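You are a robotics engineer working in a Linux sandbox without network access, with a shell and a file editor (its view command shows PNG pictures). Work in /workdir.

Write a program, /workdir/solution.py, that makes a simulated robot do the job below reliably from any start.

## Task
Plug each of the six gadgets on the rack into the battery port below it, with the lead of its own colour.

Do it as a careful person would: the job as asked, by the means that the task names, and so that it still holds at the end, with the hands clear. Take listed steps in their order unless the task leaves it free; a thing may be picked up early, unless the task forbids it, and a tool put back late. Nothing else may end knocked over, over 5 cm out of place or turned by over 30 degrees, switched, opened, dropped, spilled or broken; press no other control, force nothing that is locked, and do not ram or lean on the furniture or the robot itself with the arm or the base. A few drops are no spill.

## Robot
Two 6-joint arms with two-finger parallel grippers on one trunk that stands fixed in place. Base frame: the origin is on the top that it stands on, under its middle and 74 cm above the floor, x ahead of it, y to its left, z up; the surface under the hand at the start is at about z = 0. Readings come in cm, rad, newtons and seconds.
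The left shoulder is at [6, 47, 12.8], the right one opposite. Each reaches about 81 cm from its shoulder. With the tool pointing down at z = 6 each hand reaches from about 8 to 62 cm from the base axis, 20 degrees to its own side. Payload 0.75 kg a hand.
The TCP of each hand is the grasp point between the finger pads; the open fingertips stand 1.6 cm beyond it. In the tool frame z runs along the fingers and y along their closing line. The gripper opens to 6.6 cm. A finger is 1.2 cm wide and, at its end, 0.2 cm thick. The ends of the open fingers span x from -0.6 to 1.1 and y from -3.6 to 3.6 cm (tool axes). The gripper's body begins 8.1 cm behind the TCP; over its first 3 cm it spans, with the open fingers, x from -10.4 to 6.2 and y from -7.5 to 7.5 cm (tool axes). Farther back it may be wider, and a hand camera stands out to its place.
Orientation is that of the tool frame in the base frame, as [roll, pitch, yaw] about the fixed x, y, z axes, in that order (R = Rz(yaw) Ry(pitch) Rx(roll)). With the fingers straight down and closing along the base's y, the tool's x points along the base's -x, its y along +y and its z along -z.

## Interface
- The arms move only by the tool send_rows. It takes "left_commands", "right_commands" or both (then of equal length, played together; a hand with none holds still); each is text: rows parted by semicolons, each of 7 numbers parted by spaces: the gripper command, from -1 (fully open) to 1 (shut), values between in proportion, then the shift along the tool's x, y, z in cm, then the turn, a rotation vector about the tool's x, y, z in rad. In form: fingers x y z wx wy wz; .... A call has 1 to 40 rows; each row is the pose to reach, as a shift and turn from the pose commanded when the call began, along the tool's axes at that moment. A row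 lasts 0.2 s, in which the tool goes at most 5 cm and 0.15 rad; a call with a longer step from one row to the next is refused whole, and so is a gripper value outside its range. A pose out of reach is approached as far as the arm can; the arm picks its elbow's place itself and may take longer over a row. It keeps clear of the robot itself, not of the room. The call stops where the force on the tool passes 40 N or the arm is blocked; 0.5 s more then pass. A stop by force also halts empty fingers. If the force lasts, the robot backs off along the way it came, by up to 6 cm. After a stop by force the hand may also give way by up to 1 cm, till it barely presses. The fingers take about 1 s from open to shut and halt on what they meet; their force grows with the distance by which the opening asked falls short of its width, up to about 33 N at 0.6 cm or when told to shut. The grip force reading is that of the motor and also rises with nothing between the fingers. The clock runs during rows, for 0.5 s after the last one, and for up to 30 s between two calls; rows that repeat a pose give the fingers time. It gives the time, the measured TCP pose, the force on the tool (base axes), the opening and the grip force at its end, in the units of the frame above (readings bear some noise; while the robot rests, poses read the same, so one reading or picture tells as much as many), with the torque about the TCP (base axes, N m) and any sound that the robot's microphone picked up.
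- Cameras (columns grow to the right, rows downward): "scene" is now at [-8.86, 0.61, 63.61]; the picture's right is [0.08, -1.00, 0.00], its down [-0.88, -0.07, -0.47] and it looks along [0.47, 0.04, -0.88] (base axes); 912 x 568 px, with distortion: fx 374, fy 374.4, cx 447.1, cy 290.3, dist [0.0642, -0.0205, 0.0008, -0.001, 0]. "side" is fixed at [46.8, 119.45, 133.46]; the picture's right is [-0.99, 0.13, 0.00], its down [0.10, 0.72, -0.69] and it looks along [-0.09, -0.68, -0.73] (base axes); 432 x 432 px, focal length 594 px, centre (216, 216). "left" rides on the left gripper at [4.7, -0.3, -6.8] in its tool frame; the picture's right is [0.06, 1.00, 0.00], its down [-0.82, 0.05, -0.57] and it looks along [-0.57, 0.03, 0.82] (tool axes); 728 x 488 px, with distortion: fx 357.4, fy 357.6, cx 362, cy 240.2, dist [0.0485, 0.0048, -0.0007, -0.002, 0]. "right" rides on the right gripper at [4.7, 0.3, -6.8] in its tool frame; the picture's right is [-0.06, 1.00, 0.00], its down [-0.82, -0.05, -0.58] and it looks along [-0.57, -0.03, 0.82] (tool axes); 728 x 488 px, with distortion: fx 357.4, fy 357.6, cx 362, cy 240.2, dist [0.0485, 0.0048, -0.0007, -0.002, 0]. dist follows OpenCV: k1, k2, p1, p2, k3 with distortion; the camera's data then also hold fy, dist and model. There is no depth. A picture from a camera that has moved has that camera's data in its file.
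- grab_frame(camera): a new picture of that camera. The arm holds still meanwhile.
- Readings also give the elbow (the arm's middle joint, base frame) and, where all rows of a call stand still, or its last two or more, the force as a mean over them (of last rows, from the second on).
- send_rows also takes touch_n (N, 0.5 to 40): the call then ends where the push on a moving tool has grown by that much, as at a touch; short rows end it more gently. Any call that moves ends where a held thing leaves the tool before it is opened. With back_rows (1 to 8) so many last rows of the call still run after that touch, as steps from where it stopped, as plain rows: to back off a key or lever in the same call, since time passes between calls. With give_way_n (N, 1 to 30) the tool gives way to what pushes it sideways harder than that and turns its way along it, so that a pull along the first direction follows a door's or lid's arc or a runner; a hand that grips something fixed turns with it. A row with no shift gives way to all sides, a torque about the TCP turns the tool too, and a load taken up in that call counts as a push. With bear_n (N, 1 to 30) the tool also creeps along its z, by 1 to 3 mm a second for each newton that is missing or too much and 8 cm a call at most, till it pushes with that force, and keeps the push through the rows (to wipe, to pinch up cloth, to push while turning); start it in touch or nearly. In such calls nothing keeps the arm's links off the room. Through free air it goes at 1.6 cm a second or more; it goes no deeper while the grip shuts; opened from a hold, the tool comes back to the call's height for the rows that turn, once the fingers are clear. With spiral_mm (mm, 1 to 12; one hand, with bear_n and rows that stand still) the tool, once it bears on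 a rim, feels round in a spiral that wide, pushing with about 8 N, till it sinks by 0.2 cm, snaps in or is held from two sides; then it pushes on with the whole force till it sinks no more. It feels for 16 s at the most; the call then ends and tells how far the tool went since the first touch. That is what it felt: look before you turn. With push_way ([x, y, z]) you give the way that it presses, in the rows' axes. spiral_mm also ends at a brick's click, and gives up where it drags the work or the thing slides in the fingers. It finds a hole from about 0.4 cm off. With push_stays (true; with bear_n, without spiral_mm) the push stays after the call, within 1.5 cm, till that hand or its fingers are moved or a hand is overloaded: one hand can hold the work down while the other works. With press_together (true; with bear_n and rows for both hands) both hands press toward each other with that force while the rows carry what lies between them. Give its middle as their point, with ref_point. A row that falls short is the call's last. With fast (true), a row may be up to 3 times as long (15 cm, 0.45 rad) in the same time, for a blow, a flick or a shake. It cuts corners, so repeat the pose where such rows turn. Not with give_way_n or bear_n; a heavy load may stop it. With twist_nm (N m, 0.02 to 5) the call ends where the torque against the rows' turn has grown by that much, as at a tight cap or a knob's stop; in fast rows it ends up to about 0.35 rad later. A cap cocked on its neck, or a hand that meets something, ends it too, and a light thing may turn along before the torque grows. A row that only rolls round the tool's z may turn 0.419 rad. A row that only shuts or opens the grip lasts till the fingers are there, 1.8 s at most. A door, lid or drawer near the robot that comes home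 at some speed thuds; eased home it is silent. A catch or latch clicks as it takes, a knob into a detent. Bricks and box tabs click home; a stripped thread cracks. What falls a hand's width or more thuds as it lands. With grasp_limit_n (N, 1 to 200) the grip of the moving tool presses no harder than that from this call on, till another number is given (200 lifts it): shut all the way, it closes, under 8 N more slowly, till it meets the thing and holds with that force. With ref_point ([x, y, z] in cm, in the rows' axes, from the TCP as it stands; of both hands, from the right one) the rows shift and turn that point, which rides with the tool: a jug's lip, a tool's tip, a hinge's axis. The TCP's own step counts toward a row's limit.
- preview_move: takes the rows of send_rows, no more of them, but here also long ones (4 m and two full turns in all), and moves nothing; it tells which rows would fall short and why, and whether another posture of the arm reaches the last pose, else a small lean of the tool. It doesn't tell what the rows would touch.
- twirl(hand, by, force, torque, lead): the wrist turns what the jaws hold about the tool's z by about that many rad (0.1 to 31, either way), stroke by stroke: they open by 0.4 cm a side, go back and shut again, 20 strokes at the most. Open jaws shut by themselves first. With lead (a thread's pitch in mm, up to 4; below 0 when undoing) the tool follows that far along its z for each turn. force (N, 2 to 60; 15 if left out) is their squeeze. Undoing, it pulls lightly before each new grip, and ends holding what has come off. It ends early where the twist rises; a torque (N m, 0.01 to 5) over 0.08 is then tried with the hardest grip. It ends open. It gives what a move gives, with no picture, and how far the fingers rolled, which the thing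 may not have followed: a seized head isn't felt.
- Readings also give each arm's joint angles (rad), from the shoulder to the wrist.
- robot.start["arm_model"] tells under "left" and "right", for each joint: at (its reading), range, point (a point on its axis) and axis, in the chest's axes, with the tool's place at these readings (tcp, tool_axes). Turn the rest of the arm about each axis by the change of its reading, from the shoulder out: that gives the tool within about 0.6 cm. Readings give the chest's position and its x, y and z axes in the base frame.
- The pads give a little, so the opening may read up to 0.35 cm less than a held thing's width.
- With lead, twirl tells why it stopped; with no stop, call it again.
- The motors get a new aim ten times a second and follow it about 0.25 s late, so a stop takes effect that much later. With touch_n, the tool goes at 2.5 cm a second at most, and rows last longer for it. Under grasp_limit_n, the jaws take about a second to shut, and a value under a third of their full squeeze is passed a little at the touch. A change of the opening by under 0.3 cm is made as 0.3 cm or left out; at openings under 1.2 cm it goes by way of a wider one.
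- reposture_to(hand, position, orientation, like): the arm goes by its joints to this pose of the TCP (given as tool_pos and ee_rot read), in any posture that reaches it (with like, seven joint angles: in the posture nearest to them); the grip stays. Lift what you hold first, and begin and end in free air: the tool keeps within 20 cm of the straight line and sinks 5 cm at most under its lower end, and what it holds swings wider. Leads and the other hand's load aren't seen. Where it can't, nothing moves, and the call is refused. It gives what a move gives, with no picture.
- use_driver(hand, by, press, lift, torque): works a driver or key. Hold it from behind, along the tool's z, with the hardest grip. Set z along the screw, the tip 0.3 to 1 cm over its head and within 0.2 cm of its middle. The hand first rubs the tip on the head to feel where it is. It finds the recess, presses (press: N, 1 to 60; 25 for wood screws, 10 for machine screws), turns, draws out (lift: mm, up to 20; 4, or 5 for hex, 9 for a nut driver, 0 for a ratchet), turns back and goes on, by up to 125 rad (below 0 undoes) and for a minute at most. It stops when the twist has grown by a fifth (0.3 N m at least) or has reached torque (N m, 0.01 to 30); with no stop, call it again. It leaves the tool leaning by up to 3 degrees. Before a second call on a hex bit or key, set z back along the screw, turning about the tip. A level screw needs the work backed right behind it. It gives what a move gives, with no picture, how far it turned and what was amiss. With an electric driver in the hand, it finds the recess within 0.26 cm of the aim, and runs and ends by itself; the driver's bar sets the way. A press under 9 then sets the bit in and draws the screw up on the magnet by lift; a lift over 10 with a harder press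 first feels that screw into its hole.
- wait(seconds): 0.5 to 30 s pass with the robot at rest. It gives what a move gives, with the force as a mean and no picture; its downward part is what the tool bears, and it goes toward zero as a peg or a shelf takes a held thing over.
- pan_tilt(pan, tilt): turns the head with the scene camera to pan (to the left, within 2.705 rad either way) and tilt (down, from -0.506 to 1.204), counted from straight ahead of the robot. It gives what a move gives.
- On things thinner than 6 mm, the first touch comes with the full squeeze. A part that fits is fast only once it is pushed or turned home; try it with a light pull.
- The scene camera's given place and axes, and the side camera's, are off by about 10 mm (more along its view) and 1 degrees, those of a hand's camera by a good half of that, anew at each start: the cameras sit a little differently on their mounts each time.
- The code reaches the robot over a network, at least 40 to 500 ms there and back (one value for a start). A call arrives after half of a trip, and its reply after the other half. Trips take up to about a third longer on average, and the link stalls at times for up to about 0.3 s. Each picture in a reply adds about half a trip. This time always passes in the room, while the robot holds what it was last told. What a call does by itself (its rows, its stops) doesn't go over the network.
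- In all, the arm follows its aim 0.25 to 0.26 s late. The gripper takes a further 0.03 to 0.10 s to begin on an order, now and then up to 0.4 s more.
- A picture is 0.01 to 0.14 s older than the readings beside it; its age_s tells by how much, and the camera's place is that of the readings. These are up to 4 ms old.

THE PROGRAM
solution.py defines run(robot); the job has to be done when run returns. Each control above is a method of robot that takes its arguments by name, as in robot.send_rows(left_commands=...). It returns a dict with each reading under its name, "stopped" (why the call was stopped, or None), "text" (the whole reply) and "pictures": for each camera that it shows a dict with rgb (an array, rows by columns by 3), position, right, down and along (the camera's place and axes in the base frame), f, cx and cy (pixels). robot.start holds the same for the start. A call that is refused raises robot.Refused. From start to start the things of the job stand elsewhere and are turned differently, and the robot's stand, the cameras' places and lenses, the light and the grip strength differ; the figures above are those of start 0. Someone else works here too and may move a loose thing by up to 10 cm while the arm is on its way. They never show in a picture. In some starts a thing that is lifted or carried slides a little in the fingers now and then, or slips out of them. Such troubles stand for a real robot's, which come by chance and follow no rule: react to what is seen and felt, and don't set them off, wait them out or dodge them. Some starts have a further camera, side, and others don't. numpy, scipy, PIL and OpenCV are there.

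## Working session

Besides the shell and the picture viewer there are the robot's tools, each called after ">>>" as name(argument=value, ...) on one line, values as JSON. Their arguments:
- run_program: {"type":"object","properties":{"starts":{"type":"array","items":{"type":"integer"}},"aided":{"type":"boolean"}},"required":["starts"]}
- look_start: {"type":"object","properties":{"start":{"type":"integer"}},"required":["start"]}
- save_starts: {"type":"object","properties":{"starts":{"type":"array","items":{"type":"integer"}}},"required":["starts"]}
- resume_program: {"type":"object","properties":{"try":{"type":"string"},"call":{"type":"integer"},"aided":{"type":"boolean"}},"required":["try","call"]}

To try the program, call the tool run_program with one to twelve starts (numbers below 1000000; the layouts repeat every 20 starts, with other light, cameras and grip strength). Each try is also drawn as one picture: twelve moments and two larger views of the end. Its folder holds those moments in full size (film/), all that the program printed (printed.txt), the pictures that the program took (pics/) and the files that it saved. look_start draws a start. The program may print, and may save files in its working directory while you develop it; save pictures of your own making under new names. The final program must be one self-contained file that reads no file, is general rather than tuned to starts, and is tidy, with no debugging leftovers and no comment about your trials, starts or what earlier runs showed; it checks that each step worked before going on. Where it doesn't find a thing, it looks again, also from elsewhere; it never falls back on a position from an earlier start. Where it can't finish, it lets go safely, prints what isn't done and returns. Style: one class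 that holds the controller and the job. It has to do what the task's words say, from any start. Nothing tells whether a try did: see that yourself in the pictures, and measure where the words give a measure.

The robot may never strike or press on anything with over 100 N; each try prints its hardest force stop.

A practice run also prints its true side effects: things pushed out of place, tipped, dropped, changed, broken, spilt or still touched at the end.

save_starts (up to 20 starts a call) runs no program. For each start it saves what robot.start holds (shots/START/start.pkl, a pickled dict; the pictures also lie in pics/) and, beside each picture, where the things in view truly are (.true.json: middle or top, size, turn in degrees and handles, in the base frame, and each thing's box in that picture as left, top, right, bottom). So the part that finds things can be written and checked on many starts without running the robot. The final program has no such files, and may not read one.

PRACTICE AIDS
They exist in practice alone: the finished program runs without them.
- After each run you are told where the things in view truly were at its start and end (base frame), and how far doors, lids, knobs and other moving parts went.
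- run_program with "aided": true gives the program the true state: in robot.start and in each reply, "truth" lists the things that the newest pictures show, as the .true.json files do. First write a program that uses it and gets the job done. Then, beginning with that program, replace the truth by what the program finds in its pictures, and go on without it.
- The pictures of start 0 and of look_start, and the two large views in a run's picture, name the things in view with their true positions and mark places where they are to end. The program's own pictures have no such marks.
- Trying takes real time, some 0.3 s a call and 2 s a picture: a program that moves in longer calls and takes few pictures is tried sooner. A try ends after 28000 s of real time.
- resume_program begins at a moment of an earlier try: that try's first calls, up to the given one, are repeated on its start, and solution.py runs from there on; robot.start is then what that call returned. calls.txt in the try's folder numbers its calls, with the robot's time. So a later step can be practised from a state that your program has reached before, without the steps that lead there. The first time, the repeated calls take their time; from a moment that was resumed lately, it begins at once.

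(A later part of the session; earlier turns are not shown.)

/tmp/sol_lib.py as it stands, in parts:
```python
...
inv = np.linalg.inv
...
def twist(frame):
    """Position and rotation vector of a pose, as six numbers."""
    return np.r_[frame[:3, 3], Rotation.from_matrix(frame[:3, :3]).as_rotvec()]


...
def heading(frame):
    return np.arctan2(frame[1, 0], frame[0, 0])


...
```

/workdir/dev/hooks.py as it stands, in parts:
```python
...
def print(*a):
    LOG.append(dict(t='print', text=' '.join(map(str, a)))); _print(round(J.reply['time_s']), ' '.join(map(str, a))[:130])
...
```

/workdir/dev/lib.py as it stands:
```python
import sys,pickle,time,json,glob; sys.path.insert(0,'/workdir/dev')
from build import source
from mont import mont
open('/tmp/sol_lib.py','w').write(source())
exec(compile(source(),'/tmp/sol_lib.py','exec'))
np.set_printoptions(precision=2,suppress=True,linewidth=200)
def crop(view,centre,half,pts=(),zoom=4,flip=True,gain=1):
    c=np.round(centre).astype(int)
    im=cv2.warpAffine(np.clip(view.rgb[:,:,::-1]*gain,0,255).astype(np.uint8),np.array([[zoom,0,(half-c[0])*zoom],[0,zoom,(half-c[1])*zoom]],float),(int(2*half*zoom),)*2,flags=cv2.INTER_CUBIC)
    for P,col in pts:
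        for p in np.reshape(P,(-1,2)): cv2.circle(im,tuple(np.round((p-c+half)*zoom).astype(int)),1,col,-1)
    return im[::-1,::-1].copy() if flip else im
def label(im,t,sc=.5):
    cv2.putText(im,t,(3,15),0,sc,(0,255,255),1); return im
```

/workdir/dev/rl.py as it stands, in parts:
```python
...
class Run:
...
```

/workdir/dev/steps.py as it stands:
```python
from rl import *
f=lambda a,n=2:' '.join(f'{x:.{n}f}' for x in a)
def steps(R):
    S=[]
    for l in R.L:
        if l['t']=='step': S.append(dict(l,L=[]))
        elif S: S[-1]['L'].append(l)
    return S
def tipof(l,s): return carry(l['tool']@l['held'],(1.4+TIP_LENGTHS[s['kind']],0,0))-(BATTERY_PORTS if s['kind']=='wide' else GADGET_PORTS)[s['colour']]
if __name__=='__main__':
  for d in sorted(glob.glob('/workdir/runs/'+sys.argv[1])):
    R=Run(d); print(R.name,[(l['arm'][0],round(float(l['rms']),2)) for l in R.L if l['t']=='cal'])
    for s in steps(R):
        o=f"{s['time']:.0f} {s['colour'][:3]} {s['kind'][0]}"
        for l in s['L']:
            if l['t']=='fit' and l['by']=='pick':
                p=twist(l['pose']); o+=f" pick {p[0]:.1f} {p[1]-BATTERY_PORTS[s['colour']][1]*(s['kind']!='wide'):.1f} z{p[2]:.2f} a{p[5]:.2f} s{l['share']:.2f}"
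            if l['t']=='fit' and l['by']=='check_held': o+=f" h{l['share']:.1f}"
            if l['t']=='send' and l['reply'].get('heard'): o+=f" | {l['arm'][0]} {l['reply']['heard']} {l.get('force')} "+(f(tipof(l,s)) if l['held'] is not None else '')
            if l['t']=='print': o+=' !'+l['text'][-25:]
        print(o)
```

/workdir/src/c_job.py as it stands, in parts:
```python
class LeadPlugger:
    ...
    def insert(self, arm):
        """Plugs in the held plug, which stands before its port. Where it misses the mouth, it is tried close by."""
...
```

>>> run_program(starts=[54,62,66,71,73,75,77,78,64,72,60,61], aided=true)

```text
start 54: the program ran to its end; ended at 889 s after 444 calls; force stops 0; side effects: none; picture: runs/016_start54/film.png
truly, at the start (base frame, cm): orange lead middle [34.3, 27.4, 0.9]; orange wide plug middle [48.0, 28.6, 1.2], turned -90.0 degrees; orange round plug middle [40.5, 25.7, 1.2], turned -89.0 degrees; red lead middle [35.5, -35.9, 0.9]; red wide plug middle [49.2, -35.7, 1.2], turned -94.0 degrees; red narrow plug middle [41.3, -38.0, 1.2], turned -94.0 degrees; blue lead middle [34.2, 39.6, 0.9]; blue wide plug middle [47.9, 40.8, 1.2], turned -90.0 degrees; blue narrow plug middle [40.2, 37.9, 1.2], turned -89.0 degrees; white lead middle [35.1, -41.9, 0.9]; white wide plug middle [48.8, -41.8, 1.2], turned -94.0 degrees; white narrow plug middle [40.9, -44.1, 1.2], turned -94.0 degrees; green lead middle [34.2, 33.6, 0.9]; green wide plug middle [48.0, 34.7, 1.2], turned -90.0 degrees; green narrow plug middle [40.3, 31.8, 1.2], turned -89.0 degrees; yellow lead middle [35.9, -29.8, 0.9]
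truly, at the end (base frame, cm): orange lead middle [25.4, 13.3, 4.3]; orange wide plug middle [31.7, 16.6, 3.0], turned -89.0 degrees; orange round plug middle [35.7, 16.7, 8.9], turned -87.0 degrees; red lead middle [25.5, 7.3, 3.7]; red wide plug middle [32.1, 10.2, 3.0], turned -90.0 degrees; red narrow plug middle [35.8, 10.3, 7.9], turned -86.0 degrees; blue lead middle [26.0, -0.6, 3.8]; blue wide plug middle [32.4, 2.6, 3.0], turned -90.0 degrees; blue narrow plug middle [36.1, 2.6, 7.9], turned -84.0 degrees; white lead middle [26.4, -8.1, 4.0]; white wide plug middle [32.8, -4.8, 3.0], turned -88.0 degrees; white narrow plug middle [36.5, -4.8, 8.1], turned -83.0 degrees; green lead middle [26.6, -14.9, 3.6]; green wide plug middle [33.0, -11.9, 3.0], turned -92.0 degrees; green narrow plug middle [36.8, -12.0, 7.9], turned -85.0 degrees; yellow lead middle [27.1, -22.4, 4.0]
887 All six gadgets are plugged in.

start 62: the program ran to its end; ended at 955 s after 516 calls; force stops 0; side effects: none; picture: runs/016_start62/film.png
truly, at the start (base frame, cm): orange lead middle [33.8, 17.7, 0.9]; orange wide plug middle [47.4, 19.7, 1.2], turned -86.0 degrees; orange round plug middle [40.1, 16.4, 1.2], turned -86.0 degrees; red lead middle [31.2, -46.0, 0.9]; red wide plug middle [45.0, -45.8, 1.2], turned -94.0 degrees; red narrow plug middle [37.1, -48.1, 1.2], turned -94.0 degrees; blue lead middle [33.0, 29.9, 0.9]; blue wide plug middle [46.6, 31.8, 1.2], turned -86.0 degrees; blue narrow plug middle [39.1, 28.5, 1.2], turned -86.0 degrees; white lead middle [30.8, -52.0, 0.9]; white wide plug middle [44.6, -51.9, 1.2], turned -94.0 degrees; white narrow plug middle [36.7, -54.2, 1.2], turned -94.0 degrees; green lead middle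 [33.4, 23.8, 0.9]; green wide plug middle [47.0, 25.8, 1.2], turned -86.0 degrees; green narrow plug middle [39.5, 22.5, 1.2], turned -86.0 degrees; yellow lead middle [31.7, -39.9, 0.9]
truly, at the end (base frame, cm): orange lead middle [26.4, 2.7, 4.1]; orange wide plug middle [32.7, 6.0, 3.0], turned -88.0 degrees; orange round plug middle [36.5, 6.2, 8.8], turned -86.0 degrees; red lead middle [26.6, -3.7, 3.6]; red wide plug middle [33.1, -0.4, 3.0], turned -88.0 degrees; red narrow plug middle [36.8, -0.3, 7.9], turned -82.0 degrees; blue lead middle [27.2, -11.0, 3.6]; blue wide plug middle [33.5, -7.9, 3.0], turned -91.0 degrees; blue narrow plug middle [37.3, -7.9, 7.9], turned -84.0 degrees; white lead middle [27.9, -18.8, 3.9]; white wide plug middle [34.1, -15.3, 3.0], turned -87.0 degrees; white narrow plug middle [37.8, -15.3, 8.1], turned -82.0 degrees; green lead middle [28.3, -25.9, 3.5]; green wide plug middle [34.6, -22.6, 3.0], turned -88.0 degrees; green narrow plug middle [38.3, -22.6, 7.9], turned -82.0 degrees; yellow lead middle [28.8, -33.2, 4.0]
90 yellow wide plug: it has slid in the fingers
953 All six gadgets are plugged in.

start 66: the program ran to its end; ended at 879 s after 463 calls; force stops 0; side effects: none; picture: runs/016_start66/film.png
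truly, at the start (base frame, cm): orange lead middle [25.8, 39.7, 0.9]; orange wide plug middle [39.6, 39.4, 1.2], turned -96.0 degrees; orange round plug middle [31.8, 37.4, 1.2], turned -96.0 degrees; red lead middle [27.6, -26.4, 0.9]; red wide plug middle [41.4, -25.9, 1.2], turned -92.0 degrees; red narrow plug middle [33.5, -28.4, 1.2], turned -92.0 degrees; blue lead middle [27.1, 51.9, 0.9]; blue wide plug middle [40.8, 51.5, 1.2], turned -96.0 degrees; blue narrow plug middle [32.9, 49.5, 1.2], turned -96.0 degrees; white lead middle [27.4, -32.5, 0.9]; white wide plug middle [41.1, -32.0, 1.2], turned -92.0 degrees; white narrow plug middle [33.3, -34.5, 1.2], turned -92.0 degrees; green lead middle [26.5, 45.8, 0.9]; green wide plug middle [40.2, 45.5, 1.2], turned -96.0 degrees; green narrow plug middle [32.2, 43.5, 1.2], turned -96.0 degrees; yellow lead middle [27.9, -20.4, 0.9]
truly, at the end (base frame, cm): orange lead middle [18.6, 23.6, 4.4]; orange wide plug middle [25.1, 26.6, 3.0], turned -89.0 degrees; orange round plug middle [28.9, 26.8, 8.9], turned -89.0 degrees; red lead middle [18.7, 17.3, 3.8]; red wide plug middle [25.3, 20.3, 3.0], turned -90.0 degrees; red narrow plug middle [29.0, 20.3, 7.9], turned -86.0 degrees; blue lead middle [19.0, 9.7, 4.0]; blue wide plug middle [25.5, 12.7, 3.0], turned -91.0 degrees; blue narrow plug middle [29.2, 12.8, 7.9], turned -87.0 degrees; white lead middle [19.2, 2.4, 4.1]; white wide plug middle [25.7, 5.4, 3.0], turned -90.0 degrees; white narrow plug middle [29.5, 5.3, 8.1], turned -87.0 degrees; green lead middle [19.9, -5.1, 3.0]; green wide plug middle [26.0, -1.9, 3.0], turned -91.0 degrees; green narrow plug middle [29.6, -2.0, 7.9], turned -85.0 degrees; yellow lead middle [19.7, -12.4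, 4.2]
877 All six gadgets are plugged in.

start 71: the program ran to its end; ended at 1006 s after 517 calls; force stops 0; side effects: none; picture: runs/016_start71/film.png
truly, at the start (base frame, cm): orange lead middle [26.1, 24.1, 0.9]; orange wide plug middle [39.9, 24.0, 1.2], turned -95.0 degrees; orange round plug middle [32.1, 21.9, 1.2], turned -95.0 degrees; red lead middle [29.8, -41.0, 0.9]; red wide plug middle [43.5, -39.7, 1.2], turned -89.0 degrees; red narrow plug middle [35.8, -42.7, 1.2], turned -89.0 degrees; blue lead middle [27.1, 36.3, 0.9]; blue wide plug middle [40.9, 36.2, 1.2], turned -95.0 degrees; blue narrow plug middle [33.0, 34.0, 1.2], turned -95.0 degrees; white lead middle [29.9, -47.1, 0.9]; white wide plug middle [43.6, -45.8, 1.2], turned -89.0 degrees; white narrow plug middle [35.9, -48.8, 1.2], turned -89.0 degrees; green lead middle [26.6, 30.3, 0.9]; green wide plug middle [40.4, 30.1, 1.2], turned -95.0 degrees; green narrow plug middle [32.5, 28.0, 1.2], turned -95.0 degrees; yellow lead middle [29.7, -35.0, 0.9]
truly, at the end (base frame, cm): orange lead middle [18.5, 10.4, 4.3]; orange wide plug middle [25.3, 12.8, 3.0], turned -95.0 degrees; orange round plug middle [29.1, 12.6, 8.8], turned -94.0 degrees; red lead middle [18.0, 4.0, 3.7]; red wide plug middle [24.9, 6.4, 3.0], turned -95.0 degrees; red narrow plug middle [28.5, 6.1, 7.9], turned -90.0 degrees; blue lead middle [17.5, -3.5, 3.7]; blue wide plug middle [24.3, -1.1, 3.0], turned -96.0 degrees; blue narrow plug middle [28.0, -1.5, 7.9], turned -91.0 degrees; white lead middle [17.3, -11.4, 3.8]; white wide plug middle [23.8, -8.4, 3.0], turned -95.0 degrees; white narrow plug middle [27.4, -8.8, 8.1], turned -91.0 degrees; green lead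 middle [17.0, -18.5, 3.1]; green wide plug middle [23.2, -15.7, 3.0], turned -96.0 degrees; green narrow plug middle [26.9, -16.2, 7.9], turned -92.0 degrees; yellow lead middle [16.0, -25.5, 4.2]
846 orange wide plug: stopped in row 9 (left hand): the held thing left the tool; the commanded pose is now the measured one
1004 All six gadgets are plugged in.

start 73: the program ran to its end; ended at 1120 s after 581 calls; force stops 0; side effects: none; picture: runs/016_start73/film.png
truly, at the start (base frame, cm): orange lead middle [35.1, 21.4, 0.9]; orange wide plug middle [48.3, 25.4, 1.2], turned -78.0 degrees; orange round plug middle [41.5, 21.0, 1.2], turned -78.0 degrees; red lead middle [34.0, -42.4, 0.9]; red wide plug middle [47.7, -40.8, 1.2], turned -88.0 degrees; red narrow plug middle [40.1, -43.9, 1.2], turned -88.0 degrees; blue lead middle [32.5, 33.3, 0.9]; blue wide plug middle [45.7, 37.3, 1.2], turned -78.0 degrees; blue narrow plug middle [38.7, 32.9, 1.2], turned -78.0 degrees; white lead middle [34.3, -48.4, 0.9]; white wide plug middle [47.9, -46.9, 1.2], turned -88.0 degrees; white narrow plug middle [40.3, -50.0, 1.2], turned -88.0 degrees; green lead middle [33.8, 27.4, 0.9]; green wide plug middle [47.0, 31.3, 1.2], turned -78.0 degrees; green narrow plug middle [40.0, 27.0, 1.2], turned -78.0 degrees; yellow lead middle [33.8, -36.3, 0.9]
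truly, at the end (base frame, cm): orange lead middle [28.0, 6.9, 4.2]; orange wide plug middle [34.5, 10.0, 3.0], turned -90.0 degrees; orange round plug middle [38.3, 10.0, 8.8], turned -88.0 degrees; red lead middle [28.1, 0.6, 3.6]; red wide plug middle [34.7, 3.6, 3.0], turned -91.0 degrees; red narrow plug middle [38.4, 3.4, 7.9], turned -85.0 degrees; blue lead middle [28.5, -7.0, 3.5]; blue wide plug middle [34.9, -3.9, 3.0], turned -93.0 degrees; blue narrow plug middle [38.6, -4.1, 7.9], turned -86.0 degrees; white lead middle [28.7, -14.5, 3.7]; white wide plug middle [35.1, -11.3, 3.0], turned -91.0 degrees; white narrow plug middle [38.8, -11.5, 8.1], turned -84.0 degrees; green lead middle [29.1, -22.3, 3.3]; green wide plug middle [35.3, -18.5, 3.0], turned -92.0 degrees; green narrow plug middle [39.0, -19.0, 7.8], turned -78.0 degrees; yellow lead middle [29.1, -29.0, 4.2]
604 white narrow plug: it or the rack gives way
1119 All six gadgets are plugged in.

start 75: the program ran to its end; ended at 946 s after 484 calls; force stops 0; side effects: none; picture: runs/016_start75/film.png
truly, at the start (base frame, cm): orange lead middle [26.9, 18.5, 0.9]; orange wide plug middle [40.6, 19.4, 1.2], turned -91.0 degrees; orange round plug middle [33.0, 16.7, 1.2], turned -91.0 degrees; red lead middle [26.0, -47.1, 0.9]; red wide plug middle [39.7, -46.5, 1.2], turned -92.0 degrees; red narrow plug middle [31.9, -49.0, 1.2], turned -92.0 degrees; blue lead middle [27.0, 30.7, 0.9]; blue wide plug middle [40.8, 31.6, 1.2], turned -91.0 degrees; blue narrow plug middle [33.0, 28.9, 1.2], turned -91.0 degrees; white lead middle [25.7, -53.1, 0.9]; white wide plug middle [39.5, -52.6, 1.2], turned -92.0 degrees; white narrow plug middle [31.7, -55.1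, 1.2], turned -92.0 degrees; green lead middle [27.0, 24.7, 0.9]; green wide plug middle [40.7, 25.5, 1.2], turned -91.0 degrees; green narrow plug middle [32.9, 22.8, 1.2], turned -91.0 degrees; yellow lead middle [26.2, -41.0, 0.9]
truly, at the end (base frame, cm): orange lead middle [23.2, 5.6, 4.1]; orange wide plug middle [30.0, 7.8, 3.0], turned -97.0 degrees; orange round plug middle [33.8, 7.3, 8.8], turned -95.0 degrees; red lead middle [22.4, -0.6, 3.8]; red wide plug middle [29.3, 1.5, 3.0], turned -99.0 degrees; red narrow plug middle [33.1, 1.1, 7.9], turned -96.0 degrees; blue lead middle [22.3, -8.5, 3.0]; blue wide plug middle [28.6, -6.1, 3.0], turned -100.0 degrees; blue narrow plug middle [32.3, -6.6, 7.9], turned -95.0 degrees; white lead middle [21.0, -15.6, 4.0]; white wide plug middle [27.8, -13.3, 3.0], turned -100.0 degrees; white narrow plug middle [31.5, -14.0, 8.1], turned -94.0 degrees; green lead middle [20.6, -23.1, 3.0]; green wide plug middle [27.0, -20.7, 3.0], turned -98.0 degrees; green narrow plug middle [30.7, -21.3, 7.9], turned -93.0 degrees; yellow lead middle [19.5, -30.2, 4.1]
944 All six gadgets are plugged in.

start 77: the program ran to its end; ended at 1069 s after 473 calls; force stops 0; side effects: none; picture: runs/016_start77/film.png
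truly, at the start (base frame, cm): orange lead middle [33.6, 23.1, 0.9]; orange wide plug middle [47.4, 23.0, 1.2], turned -95.0 degrees; orange round plug middle [39.6, 20.8, 1.2], turned -95.0 degrees; red lead middle [34.0, -41.0, 0.9]; red wide plug middle [47.7, -39.6, 1.2], turned -89.0 degrees; red narrow plug middle [40.0, -42.6, 1.2], turned -89.0 degrees; blue lead middle [34.7, 35.3, 0.9]; blue wide plug middle [48.4, 35.1, 1.2], turned -95.0 degrees; blue narrow plug middle [40.5, 33.0, 1.2], turned -95.0 degrees; white lead middle [34.1, -47.1, 0.9]; white wide plug middle [47.8, -45.7, 1.2], turned -89.0 degrees; white narrow plug middle [40.1, -48.7, 1.2], turned -89.0 degrees; green lead middle [34.2, 29.2, 0.9]; green wide plug middle [47.9, 29.1, 1.2], turned -95.0 degrees; green narrow plug middle [40.0, 26.9, 1.2], turned -95.0 degrees; yellow lead middle [33.8, -35.0, 0.9]
truly, at the end (base frame, cm): orange lead middle [26.3, 7.6, 4.4]; orange wide plug middle [32.6, 11.0, 3.0], turned -89.0 degrees; orange round plug middle [36.6, 11.1, 8.9], turned -85.0 degrees; red lead middle [26.8, 1.1, 3.7]; red wide plug middle [33.1, 4.6, 3.0], turned -89.0 degrees; red narrow plug middle [36.9, 4.8, 7.9], turned -84.0 degrees; blue lead middle [27.6, -6.6, 3.7]; blue wide plug middle [33.8, -3.0, 3.0], turned -87.0 degrees; blue narrow plug middle [37.5, -2.9, 7.9], turned -83.0 degrees; white lead middle [28.0, -13.7, 4.0]; white wide plug middle [34.3, -10.2, 3.0], turned -90.0 degrees; white narrow plug middle [38.0, -10.3, 8.1], turned -82.0 degrees; green lead middle [28.8, -21.3, 3.6]; green wide plug middle [34.9, -17.6, 3.0], turned -87.0 degrees; green narrow plug middle [38.6, -17.6, 7.9], turned -81.0 degrees; yellow lead middle [29.1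, -28.3, 4.2]
1066 All six gadgets are plugged in.

start 78: the program ran to its end; ended at 1327 s after 583 calls; force stops 0; side effects: none; picture: runs/016_start78/film.png
truly, at the start (base frame, cm): orange lead middle [34.2, 27.8, 0.9]; orange wide plug middle [48.0, 28.0, 1.2], turned -94.0 degrees; orange round plug middle [40.2, 25.7, 1.2], turned -94.0 degrees; red lead middle [32.4, -36.5, 0.9]; red wide plug middle [46.0, -34.5, 1.2], turned -86.0 degrees; red narrow plug middle [38.5, -37.8, 1.2], turned -86.0 degrees; blue lead middle [34.9, 40.0, 0.9]; blue wide plug middle [48.7, 40.2, 1.2], turned -94.0 degrees; blue narrow plug middle [40.8, 37.9, 1.2], turned -94.0 degrees; white lead middle [32.8, -42.5, 0.9]; white wide plug middle [46.4, -40.5, 1.2], turned -86.0 degrees; white narrow plug middle [38.9, -43.9, 1.2], turned -86.0 degrees; green lead middle [34.6, 34.0, 0.9]; green wide plug middle [48.3, 34.1, 1.2], turned -94.0 degrees; green narrow plug middle [40.5, 31.8, 1.2], turned -94.0 degrees; yellow lead middle [32.0, -30.4, 0.9]
truly, at the end (base frame, cm): orange lead middle [28.0, 12.6, 4.2]; orange wide plug middle [34.6, 15.6, 3.0], turned -90.0 degrees; orange round plug middle [38.4, 15.7, 8.8], turned -89.0 degrees; red lead middle [27.9, 6.5, 3.5]; red wide plug middle [34.5, 9.3, 3.0], turned -94.0 degrees; red narrow plug middle [38.2, 9.1, 7.9], turned -86.0 degrees; blue lead middle [28.1, -1.3, 3.6]; blue wide plug middle [34.6, 1.7, 3.0], turned -92.0 degrees; blue narrow plug middle [38.3, 1.6, 7.9], turned -86.0 degrees; white lead middle [28.2, -8.8, 4.1]; white wide plug middle [34.7, -5.7, 3.0], turned -90.0 degrees; white narrow plug middle [38.4, -5.8, 8.1], turned -87.0 degrees; green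 lead middle [28.3, -16.0, 3.5]; green wide plug middle [34.8, -12.9, 3.0], turned -91.0 degrees; green narrow plug middle [38.4, -13.2, 7.9], turned -86.0 degrees; yellow lead middle [28.3, -23.3, 4.2]
651 green wide plug: it does not go in
1325 All six gadgets are plugged in.

start 64: the program ran to its end; ended at 993 s after 480 calls; force stops 0; side effects: none; picture: runs/016_start64/film.png
truly, at the start (base frame, cm): orange lead middle [29.0, 28.5, 0.9]; orange wide plug middle [42.7, 29.8, 1.2], turned -89.0 degrees; orange round plug middle [35.2, 26.9, 1.2], turned -89.0 degrees; red lead middle [26.9, -36.9, 0.9]; red wide plug middle [40.6, -35.4, 1.2], turned -88.0 degrees; red narrow plug middle [33.0, -38.4, 1.2], turned -88.0 degrees; blue lead middle [28.8, 40.7, 0.9]; blue wide plug middle [42.5, 42.0, 1.2], turned -89.0 degrees; blue narrow plug middle [34.9, 39.1, 1.2], turned -89.0 degrees; white lead middle [27.1, -43.0, 0.9]; white wide plug middle [40.8, -41.5, 1.2], turned -88.0 degrees; white narrow plug middle [33.2, -44.5, 1.2], turned -88.0 degrees; green lead middle [28.9, 34.6, 0.9]; green wide plug middle [42.6, 35.9, 1.2], turned -89.0 degrees; green narrow plug middle [35.0, 33.0, 1.2], turned -89.0 degrees; yellow lead middle [26.7, -30.8, 0.9]
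truly, at the end (base frame, cm): orange lead middle [23.0, 12.6, 4.3]; orange wide plug middle [29.5, 15.4, 3.0], turned -93.0 degrees; orange round plug middle [33.4, 15.3, 8.8], turned -90.0 degrees; red lead middle [22.7, 6.4, 3.7]; red wide plug middle [29.4, 9.0, 3.0], turned -94.0 degrees; red narrow plug middle [33.2, 8.9, 7.9], turned -89.0 degrees; blue lead middle [23.0, -1.6, 3.7]; blue wide plug middle [29.4, 1.4, 3.0], turned -93.0 degrees; blue narrow plug middle [33.1, 1.2, 7.9], turned -89.0 degrees; white lead middle [23.0, -9.0, 3.9]; white wide plug middle [29.3, -5.9, 3.0], turned -95.0 degrees; white narrow plug middle [33.1, -6.2, 8.1], turned -89.0 degrees; green lead middle [22.8, -15.8, 3.2]; green wide plug middle [29.3, -13.2, 3.0], turned -95.0 degrees; green narrow plug middle [33.0, -13.5, 7.9], turned -86.0 degrees; yellow lead middle [22.6, -23.3, 4.1]
991 All six gadgets are plugged in.

start 72: the program ran to its end; ended at 809 s after 436 calls; force stops 0; side effects: none; picture: runs/016_start72/film.png
truly, at the start (base frame, cm): orange lead middle [34.1, 28.5, 0.9]; orange wide plug middle [47.8, 28.5, 1.2], turned -95.0 degrees; orange round plug middle [40.0, 26.3, 1.2], turned -95.0 degrees; red lead middle [32.1, -35.9, 0.9]; red wide plug middle [45.9, -35.9, 1.2], turned -95.0 degrees; red narrow plug middle [37.9, -38.1, 1.2], turned -94.0 degrees; blue lead middle [35.1, 40.7, 0.9]; blue wide plug middle [48.9, 40.6, 1.2], turned -95.0 degrees; blue narrow plug middle [40.9, 38.5, 1.2], turned -95.0 degrees; white lead middle [31.6, -41.9, 0.9]; white wide plug middle [45.4, -42.0, 1.2], turned -95.0 degrees; white narrow plug middle [37.5, -44.2, 1.2], turned -95.0 degrees; green lead middle [34.6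, 34.7, 0.9]; green wide plug middle [48.4, 34.5, 1.2], turned -95.0 degrees; green narrow plug middle [40.4, 32.4, 1.2], turned -95.0 degrees; yellow lead middle [32.6, -29.8, 0.9]
truly, at the end (base frame, cm): orange lead middle [26.8, 12.5, 4.3]; orange wide plug middle [33.2, 15.8, 3.0], turned -88.0 degrees; orange round plug middle [37.0, 15.9, 8.8], turned -87.0 degrees; red lead middle [26.8, 6.5, 3.7]; red wide plug middle [33.3, 9.4, 3.0], turned -92.0 degrees; red narrow plug middle [37.1, 9.5, 7.9], turned -86.0 degrees; blue lead middle [27.2, -1.2, 3.9]; blue wide plug middle [33.7, 1.8, 3.0], turned -89.0 degrees; blue narrow plug middle [37.4, 1.9, 7.9], turned -87.0 degrees; white lead middle [27.5, -8.7, 4.1]; white wide plug middle [34.0, -5.5, 3.0], turned -89.0 degrees; white narrow plug middle [37.7, -5.6, 8.1], turned -87.0 degrees; green lead middle [27.7, -15.9, 3.6]; green wide plug middle [34.2, -12.8, 3.0], turned -90.0 degrees; green narrow plug middle [37.9, -13.0, 7.9], turned -84.0 degrees; yellow lead middle [28.1, -23.4, 4.1]
808 All six gadgets are plugged in.

start 60: the program ran to its end; ended at 849 s after 445 calls; force stops 0; side effects: none; picture: runs/016_start60/film.png
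truly, at the start (base frame, cm): orange lead middle [32.2, 26.7, 0.9]; orange wide plug middle [45.9, 27.8, 1.2], turned -90.0 degrees; orange round plug middle [38.4, 25.0, 1.2], turned -90.0 degrees; red lead middle [34.2, -36.7, 0.9]; red wide plug middle [47.9, -35.6, 1.2], turned -90.0 degrees; red narrow plug middle [40.2, -38.4, 1.2], turned -90.0 degrees; blue lead middle [32.2, 38.9, 0.9]; blue wide plug middle [46.0, 40.0, 1.2], turned -90.0 degrees; blue narrow plug middle [38.2, 37.2, 1.2], turned -90.0 degrees; white lead middle [34.2, -42.7, 0.9]; white wide plug middle [47.9, -41.7, 1.2], turned -90.0 degrees; white narrow plug middle [40.2, -44.5, 1.2], turned -90.0 degrees; green lead middle [32.2, 32.9, 0.9]; green wide plug middle [46.0, 33.9, 1.2], turned -90.0 degrees; green narrow plug middle [38.2, 31.1, 1.2], turned -90.0 degrees; yellow lead middle [34.2, -30.6, 0.9]
truly, at the end (base frame, cm): orange lead middle [27.8, 15.3, 4.3]; orange wide plug middle [34.5, 18.0, 3.0], turned -93.0 degrees; orange round plug middle [38.3, 17.9, 8.8], turned -92.0 degrees; red lead middle [27.5, 9.1, 3.7]; red wide plug middle [34.3, 11.6, 3.0], turned -94.0 degrees; red narrow plug middle [37.9, 11.4, 7.9], turned -89.0 degrees; blue lead middle [27.4, 1.3, 3.7]; blue wide plug middle [34.0, 4.1, 3.0], turned -95.0 degrees; blue narrow plug middle [37.8, 3.8, 7.9], turned -89.0 degrees; white lead middle [27.2, -5.9, 4.0]; white wide plug middle [33.7, -3.2, 3.0], turned -97.0 degrees; white narrow plug middle [37.5, -3.6, 8.1], turned -91.0 degrees; green lead middle [26.9, -13.3, 3.6]; green wide plug middle [33.6, -10.6, 3.0], turned -93.0 degrees; green narrow plug middle [37.2, -11.0, 7.9], turned -88.0 degrees; yellow lead middle [26.7, -20.6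, 4.1]
847 All six gadgets are plugged in.

start 61: the program ran to its end; ended at 1098 s after 564 calls; force stops 1, the hardest at 40 N; side effects: none; picture: runs/016_start61/film.png
truly, at the start (base frame, cm): orange lead middle [25.0, 34.4, 0.9]; orange wide plug middle [38.7, 33.4, 1.2], turned -99.0 degrees; orange round plug middle [30.8, 31.8, 1.2], turned -99.0 degrees; red lead middle [25.8, -32.0, 0.9]; red wide plug middle [39.5, -30.3, 1.2], turned -87.0 degrees; red narrow plug middle [31.9, -33.4, 1.2], turned -87.0 degrees; blue lead middle [26.8, 46.5, 0.9]; blue wide plug middle [40.6, 45.5, 1.2], turned -99.0 degrees; blue narrow plug middle [32.5, 43.9, 1.2], turned -99.0 degrees; white lead middle [26.1, -38.0, 0.9]; white wide plug middle [39.8, -36.4, 1.2], turned -87.0 degrees; white narrow plug middle [32.2, -39.5, 1.2], turned -87.0 degrees; green lead middle [25.9, 40.5, 0.9]; green wide plug middle [39.6, 39.4, 1.2], turned -99.0 degrees; green narrow plug middle [31.6, 37.8, 1.2], turned -99.0 degrees; yellow lead middle [25.5, -25.9, 0.9]
truly, at the end (base frame, cm): orange lead middle [23.0, 17.8, 4.4]; orange wide plug middle [29.5, 20.9, 3.0], turned -90.0 degrees; orange round plug middle [33.3, 20.9, 8.8], turned -89.0 degrees; red lead middle [22.9, 11.7, 3.8]; red wide plug middle [29.5, 14.6, 3.0], turned -92.0 degrees; red narrow plug middle [33.2, 14.5, 7.9], turned -87.0 degrees; blue lead middle [23.2, 3.5, 3.5]; blue wide plug middle [29.6, 7.0, 3.0], turned -91.0 degrees; blue narrow plug middle [33.2, 6.6, 7.9], turned -80.0 degrees; white lead middle [23.1, -3.2, 4.1]; white wide plug middle [29.6, -0.3, 3.0], turned -94.0 degrees; white narrow plug middle [33.3, -0.4, 8.1], turned -86.0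 degrees; green lead middle [23.3, -10.7, 3.5]; green wide plug middle [29.7, -7.6, 3.0], turned -93.0 degrees; green narrow plug middle [33.4, -7.9, 7.9], turned -85.0 degrees; yellow lead middle [23.3, -17.8, 4.1]
637 white wide plug: stopped in row 7 (right hand): the force on the tool passed its limit at 40 N (the readings are from after the st
1097 All six gadgets are plugged in.
```

```bash
cd /workdir && cp -r src src_v016 && cat > dev/rackmove.py <<'E'
import sys; sys.path.insert(0,'/workdir/dev')
from rl import *
for d in sorted(glob.glob('/workdir/runs/'+sys.argv[1])):
    R=Run(d); first=None; step=None; out=[]; last=np.zeros(3)
    for l in R.L:
        if l['t']=='step': prev=step; step=l['colour'][0]+l['kind'][0]; fresh=True
        if l['t']=='port': fresh=False
        if l['t']=='over':
            if first is None: first=l['rack']
            t=twist(inv(first)@l['rack'])[[0,1,5]]*(1,1,57.3)
            if np.abs(t-last).max()>.3: out.append(f'{prev if fresh else step}:{t.round(1).tolist()}'); last=t
    print(R.name,first[:2,3].round(1),round(heading(first)*57.3,1),' '.join(out))
E
python3 dev/rackmove.py '016*'; python3 dev/tries.py '016*'; cat dev/tries.py dev/calls.py
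```

```text
016_54 [34.6 -3. ] 2.9 
016_60 [35.4 -1.2] -1.7 
016_61 [29.4  3.5] 1.4 wn:[-0.2, -0.3, 0.6]
016_62 [ 35.4 -11.3] 3.3 
016_64 [30.8 -2.8] -0.5 
016_66 [27.3  9. ] 1.3 
016_71 [26.  -4.9] -4.0 
016_72 [34.7 -2.6] 1.9 
016_73 [37.7 -9.3] 0.5 
016_75 [ 29.7 -10.2] -6.4 
016_77 [36.7 -6.8] 3.1 ow:[-0.6, 0.1, 1.4]
016_78 [34.9 -2.2] 1.0 
016_61 white narrow l: 0.51 -0.12 0.09 |3: 0.06 -0.40 -0.24 |8: 0.05 -0.44 -0.08 |12: 0.06 |15: 0.06
016_61 white narrow l: -2.90 -0.33 -0.16 |3: -0.08 -0.29 -0.41 |8: -0.09 -0.31 -0.30 |12: -0.06 |15: -0.08
016_61 white narrow l: -2.33 -0.20 -0.13 |3: -0.03 -0.12 0.13 |8: 0.07 -0.25 0.01 |12: 0.39snap
016_61 blue narrow l: 0.85 0.07 -0.16 |3: 0.23 0.19 -0.14 |8: 0.26 0.16 -0.16 |12: 0.26 |15: 0.29
016_61 blue narrow l: -2.63 -0.06 -0.24 |3: 0.32 0.11 -0.37 |8: 0.45 0.03 -0.23 |12: 0.57 |15: 0.84snap
016_62 white narrow r: 0.66 -0.00 -0.07 |3: 0.05 -0.11 -0.37 |8: 0.06 -0.09 -0.37 |12: 0.07 |15: 0.07
016_62 white narrow r: -2.57 -0.09 -0.15 |3: 0.14 0.02 -0.19 |8: 0.33 0.08 -0.18 |12: 0.66snap
016_73 white narrow r: -2.30 0.26 1.18 |3: 0.26 -0.14 -0.04 |8: 0.26 -0.14 -0.04 |12: 0.28 |15: 0.34 |18: 0.40 |21: 0.80 |24: 0.85 |27: 0.95 |30: 0.95
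016_73 white narrow r: -2.33 0.11 0.86 |3: 0.70 -0.33 -0.09 |8: 0.71 -0.29 -0.06 |12: 0.70 |15: 0.70 |18: 0.71 |21: 0.73 |24: 0.74 |27: 0.75 |30: 0.77
016_73 white narrow r: -2.21 0.16 0.81 |3: 0.70 -0.35 0.31 |8: 0.70 -0.33 0.31 |12: 0.70 |15: 0.70 |18: 0.70 |21: 0.71 |24: 0.76 |27: 0.74 |30: 5.26
016_75 green narrow r: 0.83 -0.14 -0.24 |3: 0.22 0.01 -0.12 |8: 0.22 0.01 -0.14 |12: 0.22 |15: 0.22
016_75 green narrow r: -2.51 -0.09 -0.05 |3: 0.24 -0.02 -0.29 |8: 0.36 -0.02 -0.30 |12: 0.81snap
016_77 orange wide l: -0.42 0.16 -0.21 |3: 0.17 0.10 -0.03 |8: 0.36 0.15 -0.05 |12: 0.42 |15: 0.47 |18: 0.56 |21: 0.78 |24: 0.82 |27: 0.89 |30: 0.91
016_77 orange wide l: -0.35 0.29 0.18 |3: -0.43 0.18 -0.22snap
016_78 green wide r: -2.55 -0.41 -0.03 |3: 0.10 -0.01 -0.08 |8: 0.09 -0.01 -0.09 |12: 0.10 |15: 0.12
016_78 green wide r: -2.64 -0.04 -0.08 |3: 0.11 -0.20 -0.32 |8: 0.11 -0.20 -0.32 |12: 0.11 |15: 0.11
016_78 green wide r: -2.49 -0.09 -0.18 |3: 0.10 -0.13 0.05 |8: 0.10 -0.12 0.05 |12: 0.10 |15: 0.10
016_78 green wide r: -2.65 0.00 0.13 |3: 0.11 0.29 -0.04 |8: 0.11 0.29 -0.04 |12: 0.12 |15: 0.12
016_78 green wide r: -2.60 0.18 -0.03 |3: 0.12 -0.26 0.02 |8: 0.12 -0.29 0.04 |12: 0.12 |15: 0.12
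016_78 blue narrow l: 0.82 0.06 0.01 |3: 0.16 -0.03 0.12 |8: 0.16 -0.08 0.15 |12: 0.20 |15: 0.18
016_78 blue narrow l: -2.58 0.01 -0.18 |3: 0.28 0.05 -0.06 |8: 0.52 -0.04 -0.11 |12: 0.80snap
from steps import *
for d in sorted(glob.glob('/workdir/runs/'+sys.argv[1])):
    R=Run(d)
    for s in steps(R):
        P=[l for l in s['L'] if l['t']=='send' and l['by'] in('insert','push_home')]
        st=[i for i,l in enumerate(P) if l.get('force')==3]
        if len(st)>1 or len(sys.argv)>2:
            for i in st:
                o=f"{R.name} {s['colour']} {s['kind']} {P[i]['arm'][0]}: "+f(tipof(P[i-1],s))
                for l in P[i:]:
                    if not l.get('force'): break
                    o+=f" |{l['force']}: "+f(tipof(l,s) if l['force']<10 else tipof(l,s)[:1])+l['reply'].get('heard','')
                print(o)
from rl import *
R=Run(sys.argv[1]); t0,t1=float(sys.argv[2]),float(sys.argv[3]); t=0
f=lambda a,n=2:' '.join(f'{x:.{n}f}' for x in a)
for l in R.L:
    t=l.get('time',l.get('reply',{}).get('time_s',t))
    if l['t']=='step': st=l
    if not t0<=t<=t1: continue
    if l['t']=='pic': print('   pic',l['idx'],l['cam'])
    if l['t']=='step': print('STEP',l['colour'],l['kind'])
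    if l['t']=='print': print('PRINT',l['text'][:300])
    if l['t']=='over': print('   rack',f(twist(l['rack'])[[0,1,5]],3))
    if l['t']=='fit': print('   fit',l['by'],l['size'][1:],f(twist(l['pose'])),'share %.2f'%l['share'])
    if l['t']=='send':
        r=l['reply'];h=l['arm']; p=l['tool'][:3,3]
        if l['by'] in('insert','push_home'): p=carry(l['tool']@l['held'],(1.4+TIP_LENGTHS[st['kind']],0,0))-(BATTERY_PORTS if st['kind']=='wide' else GADGET_PORTS)[st['colour']]
        print(r['time_s'],h[0],l['by'],l.get('force',''),f(p),'| err '+f(gap(l['goal'],l['tool'])[:3]) if 'goal' in l and 'force' not in l else '','| F',f(r[h+'_contact_force'],0),'w',r[h+'_width'],l['q'] if len(sys.argv)>4 else '',r.get('heard',''),(r['stopped'] or '')[:70])
```

```bash
cd /workdir && echo 62; python3 dev/calls.py 016_start62 72 125; echo 71; python3 dev/calls.py 016_start71 820 900
```

```text
62
72.8 r pick  7.74 -28.87 5.59 | err 0.10 -0.17 0.05 | F 1 0 -4 w 1.59   
   pic 22 right
   fit check_held (1.7, 1.2) 7.73 -28.69 4.32 0.15 0.00 -0.14 share 0.98
   fit check_held (1.7, 1.2) 7.73 -28.69 4.33 0.15 0.01 -0.15 share 0.97
79.5 r lift_lead  -5.01 -28.68 43.36 | err -0.03 -0.01 0.08 | F 6 0 7 w 1.56   
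82.7 r lay_lead  -4.46 -20.02 43.34 | err 0.02 -0.03 0.06 | F -2 -2 -4 w 1.56   
90.4 r lay_lead  -4.48 -17.41 4.21 | err 0.01 0.08 -0.07 | F -5 -1 1 w 1.56   
   pic 23 scene
   rack 35.384 -11.334 0.058
   pic 24 right
   fit check_held (1.7, 1.2) -3.80 -17.42 2.64 0.00 -0.01 -0.00 share 0.35
   fit check_held (1.7, 1.2) -4.60 -17.41 2.30 0.00 0.03 -0.00 share 0.75
   fit check_held (1.7, 1.2) -4.44 -17.41 2.06 0.00 -0.06 -0.00 share 0.86
   fit check_held (1.7, 1.2) -4.37 -17.41 1.95 0.00 -0.13 -0.00 share 0.91
PRINT yellow wide plug: it has slid in the fingers
93.0 r put_down  -5.65 -17.44 3.50 | err 0.16 -0.03 0.04 | F 1 -0 4 w 1.56   
94.2 r let_go  -5.67 -17.46 3.41  | F 1 1 3 w 2.78   
96.4 r let_go  -6.41 -17.55 16.14 | err -0.08 -0.06 0.15 | F 0 -0 -5 w 2.78   
STEP yellow wide
   pic 25 scene
   rack 35.384 -11.334 0.058
98.6 r hover  -5.50 -17.64 12.70 | err -0.00 -0.14 0.05 | F -0 0 3 w 6.58   
   pic 26 right
   fit hover (1.7, 1.2) -1.70 -17.50 3.00 0.00 0.00 0.00 share 0.00
   fit hover (1.7, 1.2) -5.86 -17.57 0.52 -0.04 -0.01 -0.28 share 0.92
   fit hover (1.3, 1.2) -6.00 -17.74 0.76 -0.02 -0.01 -0.29 share 0.65
   fit hover (1.7, 1.2) -9.80 -15.90 0.60 0.00 0.00 2.62 share 0.00
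   fit hover (1.3, 1.2) -9.80 -15.90 0.60 0.00 0.00 2.62 share 0.00
101.6 r pick  -6.28 -17.39 4.07 | err 0.02 0.06 0.17 | F 0 2 2 w 2.78   
   pic 27 right
   fit pick (1.7, 1.2) -5.96 -17.55 0.70 -0.03 -0.01 -0.28 share 0.98
103.2 r pick  -6.00 -17.48 2.59 | err 0.03 0.04 -0.04 | F -0 0 4 w 2.78   
104.4 r pick  -5.98 -17.59 2.10 | err 0.05 -0.07 -0.03 | F 1 0 3 w 2.78   
105.6 r pick  -6.00 -17.61 2.07  | F -0 0 2 w 1.59   
107.0 r pick  -6.50 -17.41 5.04 | err 0.07 0.03 0.03 | F -0 0 -4 w 1.59   
   pic 28 right
   fit check_held (1.7, 1.2) -6.46 -17.43 3.63 -0.00 0.01 -0.28 share 0.97
   fit check_held (1.7, 1.2) -6.47 -17.43 3.63 -0.00 0.01 -0.28 share 0.97
113.1 r lift_lead  -11.53 -17.47 43.39 | err -0.01 -0.04 -0.01 | F -2 -3 -7 w 1.59   
116.4 r lay_lead  -4.58 -19.86 43.43 | err -0.03 0.14 0.02 | F -4 -2 -7 w 1.59   
124.1 r lay_lead  -4.68 -17.54 4.41 | err -0.13 -0.04 0.00 | F -5 -2 1 w 1.59   
   pic 29 scene
   rack 35.384 -11.334 0.058
   pic 30 right
   fit check_held (1.7, 1.2) -4.64 -17.55 3.02 0.00 -0.01 -0.01 share 0.98
   fit check_held (1.7, 1.2) -4.64 -17.55 3.02 -0.00 -0.01 -0.01 share 0.98
71
822.4 r park  7.66 -41.44 24.20 | err 0.16 -0.10 0.15 | F -3 -0 -4 w 0.38   
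823.7 l let_go  2.40 11.95 9.22  | F -1 3 -2 w 2.78   
825.5 l let_go  0.95 11.77 15.87 | err -0.02 -0.17 0.02 | F 1 -1 -4 w 2.78   
STEP orange wide
828.8 l park  0.42 54.03 24.18 | err -0.16 0.07 0.04 | F -3 -0 -4 w 2.78   
   pic 87 scene
   rack 25.996 -4.862 -0.069
833.6 l hover  11.38 30.78 12.62 | err -0.13 -0.02 -0.03 | F 0 0 3 w 6.59   
   pic 88 left
   fit hover (1.7, 1.2) -1.70 18.30 3.00 0.00 0.00 0.00 share 0.00
   fit hover (1.7, 1.2) 12.35 30.52 1.35 -0.00 -0.01 -0.04 share 0.68
   fit hover (1.7, 1.2) 12.31 30.52 1.46 -0.00 -0.02 -0.04 share 0.68
   fit hover (1.3, 1.2) 12.41 30.66 1.18 -0.00 -0.00 -0.02 share 0.37
   fit hover (1.7, 1.2) 7.80 21.00 1.20 0.00 0.00 2.97 share 0.00
   fit hover (1.3, 1.2) 7.80 21.00 1.20 0.00 0.00 2.97 share 0.00
836.7 l pick  11.80 30.72 4.85 | err -0.09 0.01 0.10 | F 0 -0 2 w 2.78   
   pic 89 left
   fit pick (1.7, 1.2) 12.23 30.53 1.25 -0.00 0.02 -0.02 share 0.97
838.8 l pick  12.24 30.72 3.01 | err 0.06 0.11 -0.19 | F 0 -1 3 w 2.78   
839.9 l pick  12.13 30.63 2.71 | err -0.04 0.02 0.01 | F 1 -0 3 w 2.78   
841.2 l pick  12.16 30.59 2.68  | F 0 0 4 w 1.59   
842.7 l pick  11.61 30.74 5.66 | err 0.06 0.00 0.05 | F 0 -0 -4 w 1.59   
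   pic 90 left
   fit check_held (1.7, 1.2) 11.77 30.66 4.13 -0.05 0.02 -0.02 share 0.96
   fit check_held (1.7, 1.2) 11.77 30.66 4.13 -0.05 0.02 -0.02 share 0.96
846.0 l lift_lead  10.62 30.88 13.89  | F 2 -1 1 w 0.0   stopped in row 9 (left hand): the held thing left the tool; the comman
PRINT orange wide plug: stopped in row 9 (left hand): the held thing left the tool; the commanded pose is now the measured one
847.5 l let_go  10.65 30.92 13.90  | F 0 0 -0 w 2.81   
848.8 l let_go  10.54 31.01 16.77 | err 0.05 -0.01 0.76 | F 1 -1 -4 w 2.81   
STEP orange wide
851.2 l park  0.53 54.00 24.34 | err -0.04 0.04 0.20 | F 2 1 -3 w 2.81   
   pic 91 scene
   rack 25.996 -4.862 -0.069
857.8 l hover  11.74 30.99 12.56 | err 0.03 -0.01 -0.09 | F 0 1 3 w 6.59   
   pic 92 left
   fit hover (1.7, 1.2) -1.70 18.30 3.00 0.00 0.00 0.00 share 0.00
   fit hover (1.7, 1.2) 12.42 30.52 1.32 -0.00 -0.01 -0.03 share 0.66
   fit hover (1.7, 1.2) 12.40 30.51 1.36 -0.00 -0.01 -0.01 share 0.67
   fit hover (1.3, 1.2) 12.46 30.73 1.17 -0.01 -0.00 0.00 share 0.57
   fit hover (1.7, 1.2) 8.20 21.00 1.20 0.00 0.00 2.97 share 0.00
   fit hover (1.3, 1.2) 8.20 21.00 1.20 0.00 0.00 2.97 share 0.00
860.9 l pick  12.06 30.84 4.92 | err 0.10 0.14 0.20 | F 1 -1 4 w 2.81   
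   pic 93 left
   fit pick (1.7, 1.2) 12.28 30.60 1.25 -0.01 0.02 -0.01 share 0.96
863.0 l pick  12.12 30.68 2.90 | err -0.10 0.01 -0.29 | F 0 -0 2 w 2.81   
864.1 l pick  12.20 30.75 2.66 | err -0.02 0.08 -0.04 | F -3 5 2 w 2.81   
865.4 l pick  12.28 30.54 2.69  | F -2 2 3 w 1.59   
866.9 l pick  11.63 30.48 5.75 | err -0.04 -0.19 0.12 | F 1 -1 -4 w 1.59   
   pic 94 left
   fit check_held (1.7, 1.2) 11.75 30.41 4.23 -0.05 0.02 -0.01 share 0.98
   fit check_held (1.7, 1.2) 11.75 30.41 4.23 -0.05 0.02 -0.01 share 0.97
874.1 l lift_lead  -5.18 30.40 43.55 | err -0.03 -0.01 0.04 | F 3 -4 6 w 1.59   
878.0 l lay_lead  -4.53 15.73 43.41 | err 0.12 -0.07 -0.11 | F 2 -6 6 w 1.59   
885.8 l lay_lead  -4.71 18.34 4.58 | err -0.05 0.04 0.07 | F -2 5 1 w 1.59   
   pic 95 scene
   rack 25.996 -4.862 -0.069
   pic 96 left
   fit check_held (1.7, 1.2) -4.60 18.34 3.08 -0.00 -0.04 0.01 share 0.99
   fit check_held (1.7, 1.2) -4.60 18.34 3.08 -0.00 -0.04 0.01 share 0.98
888.8 l set_on  -3.38 18.38 4.33 | err 0.07 0.06 -0.09 | F -3 6 1 w 1.59   
890.0 l set_on  -2.95 18.24 4.45 | err -0.00 -0.08 0.04 | F -2 5 0 w 1.59   
891.1 l set_on  -2.57 18.38 4.44 | err 0.03 0.03 0.04 | F -3 5 -1 w 1.59   
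892.2 l set_on  -2.34 18.42 4.39 | err -0.04 0.09 -0.00 | F -4 6 -1 w 1.59   
893.5 l set_on  -2.77 18.29 4.59 | err 0.18 -0.01 0.18 | F 4 -7 -1 w 1.59   
894.6 l set_on  -2.54 18.29 4.23 | err 0.05 -0.01 -0.11 | F -2 3 1 w 1.59   
896.0 l set_on  -2.41 18.31 4.38 | err -0.12 -0.01 -0.03 | F -0 -1 -11 w 1.59   
898.6 l push_home 3 0.11 0.07 -0.17  | F -4 1 -4 w 1.59   
```

```bash
cd /workdir && echo 73; python3 dev/calls.py 016_start73 440 680 | grep -v "set_on\|rack \|pic.*scene" | cut -c1-130
```

```text
73
448.8 r push_home 21 0.80 -0.16 0.07  | F -16 1 0 w 1.29   
451.9 r push_home 24 0.85 0.00 0.00  | F 3 5 3 w 1.29   stopped in row 13 (right hand): the arm was blocked; the commanded pos
461.1 r push_home 27 0.95 -0.04 0.19  | F 2 2 1 w 1.29   stopped in row 17 (right hand): the arm was blocked; the commanded pos
470.2 r push_home 30 0.95 -0.02 0.33  | F 3 4 2 w 1.29   stopped in row 17 (right hand): the arm was blocked; the commanded pos
471.4 r push_home 0.0 0.93 -0.08 0.36  | F 0 1 -4 w 1.29   
473.4 r insert  -2.33 0.11 0.86 | err 0.24 0.12 0.99 | F 6 8 0 w 1.29   
   pic 60 right
   fit check_held (1.4, 1.2) -0.89 -2.87 8.79 0.01 -0.07 0.01 share 0.62
   fit check_held (1.4, 1.2) -0.89 -2.87 8.78 0.01 -0.07 0.00 share 0.61
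   fit check_held (1.4, 1.2) -0.87 -2.87 8.75 0.01 -0.12 0.01 share 0.63
485.6 r push_home 3 0.70 -0.33 -0.09  | F -5 -5 -1 w 1.29   
488.2 r push_home 8 0.71 -0.29 -0.06  | F -16 -9 -2 w 1.29   
490.6 r push_home 12 0.70 -0.29 -0.05  | F -18 -6 -1 w 1.29   
494.2 r push_home 15 0.70 -0.29 -0.05  | F -20 -1 2 w 1.29   
497.6 r push_home 18 0.71 -0.29 -0.05  | F -22 -5 0 w 1.29   
498.8 l let_go 0.0 0.75 13.58 7.89  | F 0 0 -5 w 0.39   
500.6 l let_go  -0.28 15.24 16.86 | err 0.11 -0.05 1.12 | F 0 -0 -5 w 0.39   
513.6 r push_home 21 0.73 -0.27 -0.07  | F -20 -3 0 w 1.29   
516.6 r push_home 24 0.74 -0.24 -0.08  | F 2 4 2 w 1.29   stopped in row 12 (right hand): the arm was blocked; the commanded pos
525.7 r push_home 27 0.75 -0.20 0.06  | F 3 4 0 w 1.29   stopped in row 16 (right hand): the arm was blocked; the commanded pos
534.6 r push_home 30 0.77 -0.17 0.17  | F 3 4 1 w 1.29   stopped in row 16 (right hand): the arm was blocked; the commanded pos
535.8 r push_home 0.0 0.74 -0.21 0.17  | F 1 1 -5 w 1.29   
537.8 r insert  -2.21 0.16 0.81 | err 0.22 0.12 1.02 | F 7 10 1 w 1.29   
   pic 62 right
   fit check_held (1.4, 1.2) -0.54 -2.89 8.67 0.01 -0.07 0.01 share 0.70
   fit check_held (1.4, 1.2) -0.53 -2.89 8.67 0.01 -0.07 0.01 share 0.70
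   fit check_held (1.4, 1.2) -0.51 -2.89 8.61 0.01 -0.11 0.02 share 0.75
   fit check_held (1.4, 1.2) -0.51 -2.89 8.59 0.01 -0.15 0.02 share 0.77
   fit check_held (1.4, 1.2) -0.51 -2.88 8.58 0.01 -0.18 0.02 share 0.78
546.6 r push_home 3 0.70 -0.35 0.31  | F -7 -5 -3 w 1.29   
549.2 r push_home 8 0.70 -0.33 0.31  | F -18 -8 -4 w 1.29   
551.5 r push_home 12 0.70 -0.33 0.31  | F -17 -2 1 w 1.29   
555.2 r push_home 15 0.70 -0.31 0.31  | F -20 -2 -1 w 1.29   
558.6 r push_home 18 0.70 -0.30 0.31  | F -22 -5 -1 w 1.29   
559.8 l let_go 0.0 0.68 13.62 7.98  | F 2 -3 -2 w 0.39   
561.5 l let_go  -0.36 15.23 16.81 | err 0.08 -0.11 1.08 | F -1 -1 -4 w 0.39   
574.7 r push_home 21 0.71 -0.26 0.26  | F -19 -2 0 w 1.29   
577.7 r push_home 24 0.76 -0.22 0.20  | F 3 4 1 w 1.29   stopped in row 13 (right hand): the arm was blocked; the commanded pos
586.7 r push_home 27 0.74 -0.15 0.37  | F 2 4 2 w 1.29   stopped in row 17 (right hand): the arm was blocked; the commanded pos
596.3 r push_home 30 5.26 -3.05 2.16  | F 4 5 1 w 1.29   
597.5 r push_home 0.0 5.23 -3.03 2.33  | F 3 3 -3 w 1.29   Traceback (most recent call last):
  File "/workdir/dev/calls.py", line 15, in <module>
    if l['by'] in('insert','push_home'): p=carry(l['tool']@l['held'],(1.4+TIP_LENGTHS[st['kind']],0,0))-(BATTERY_PORTS if st['kind']=='wide' else GADGET_PORTS)[st['colour']]
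                                                 ~~~~~~~~~^~~~~~~~~~
ValueError: matmul: Input operand 1 does not have enough dimensions (has 0, gufunc core with signature (n?,k),(k,m?)->(n?,m?) requires 1)
```

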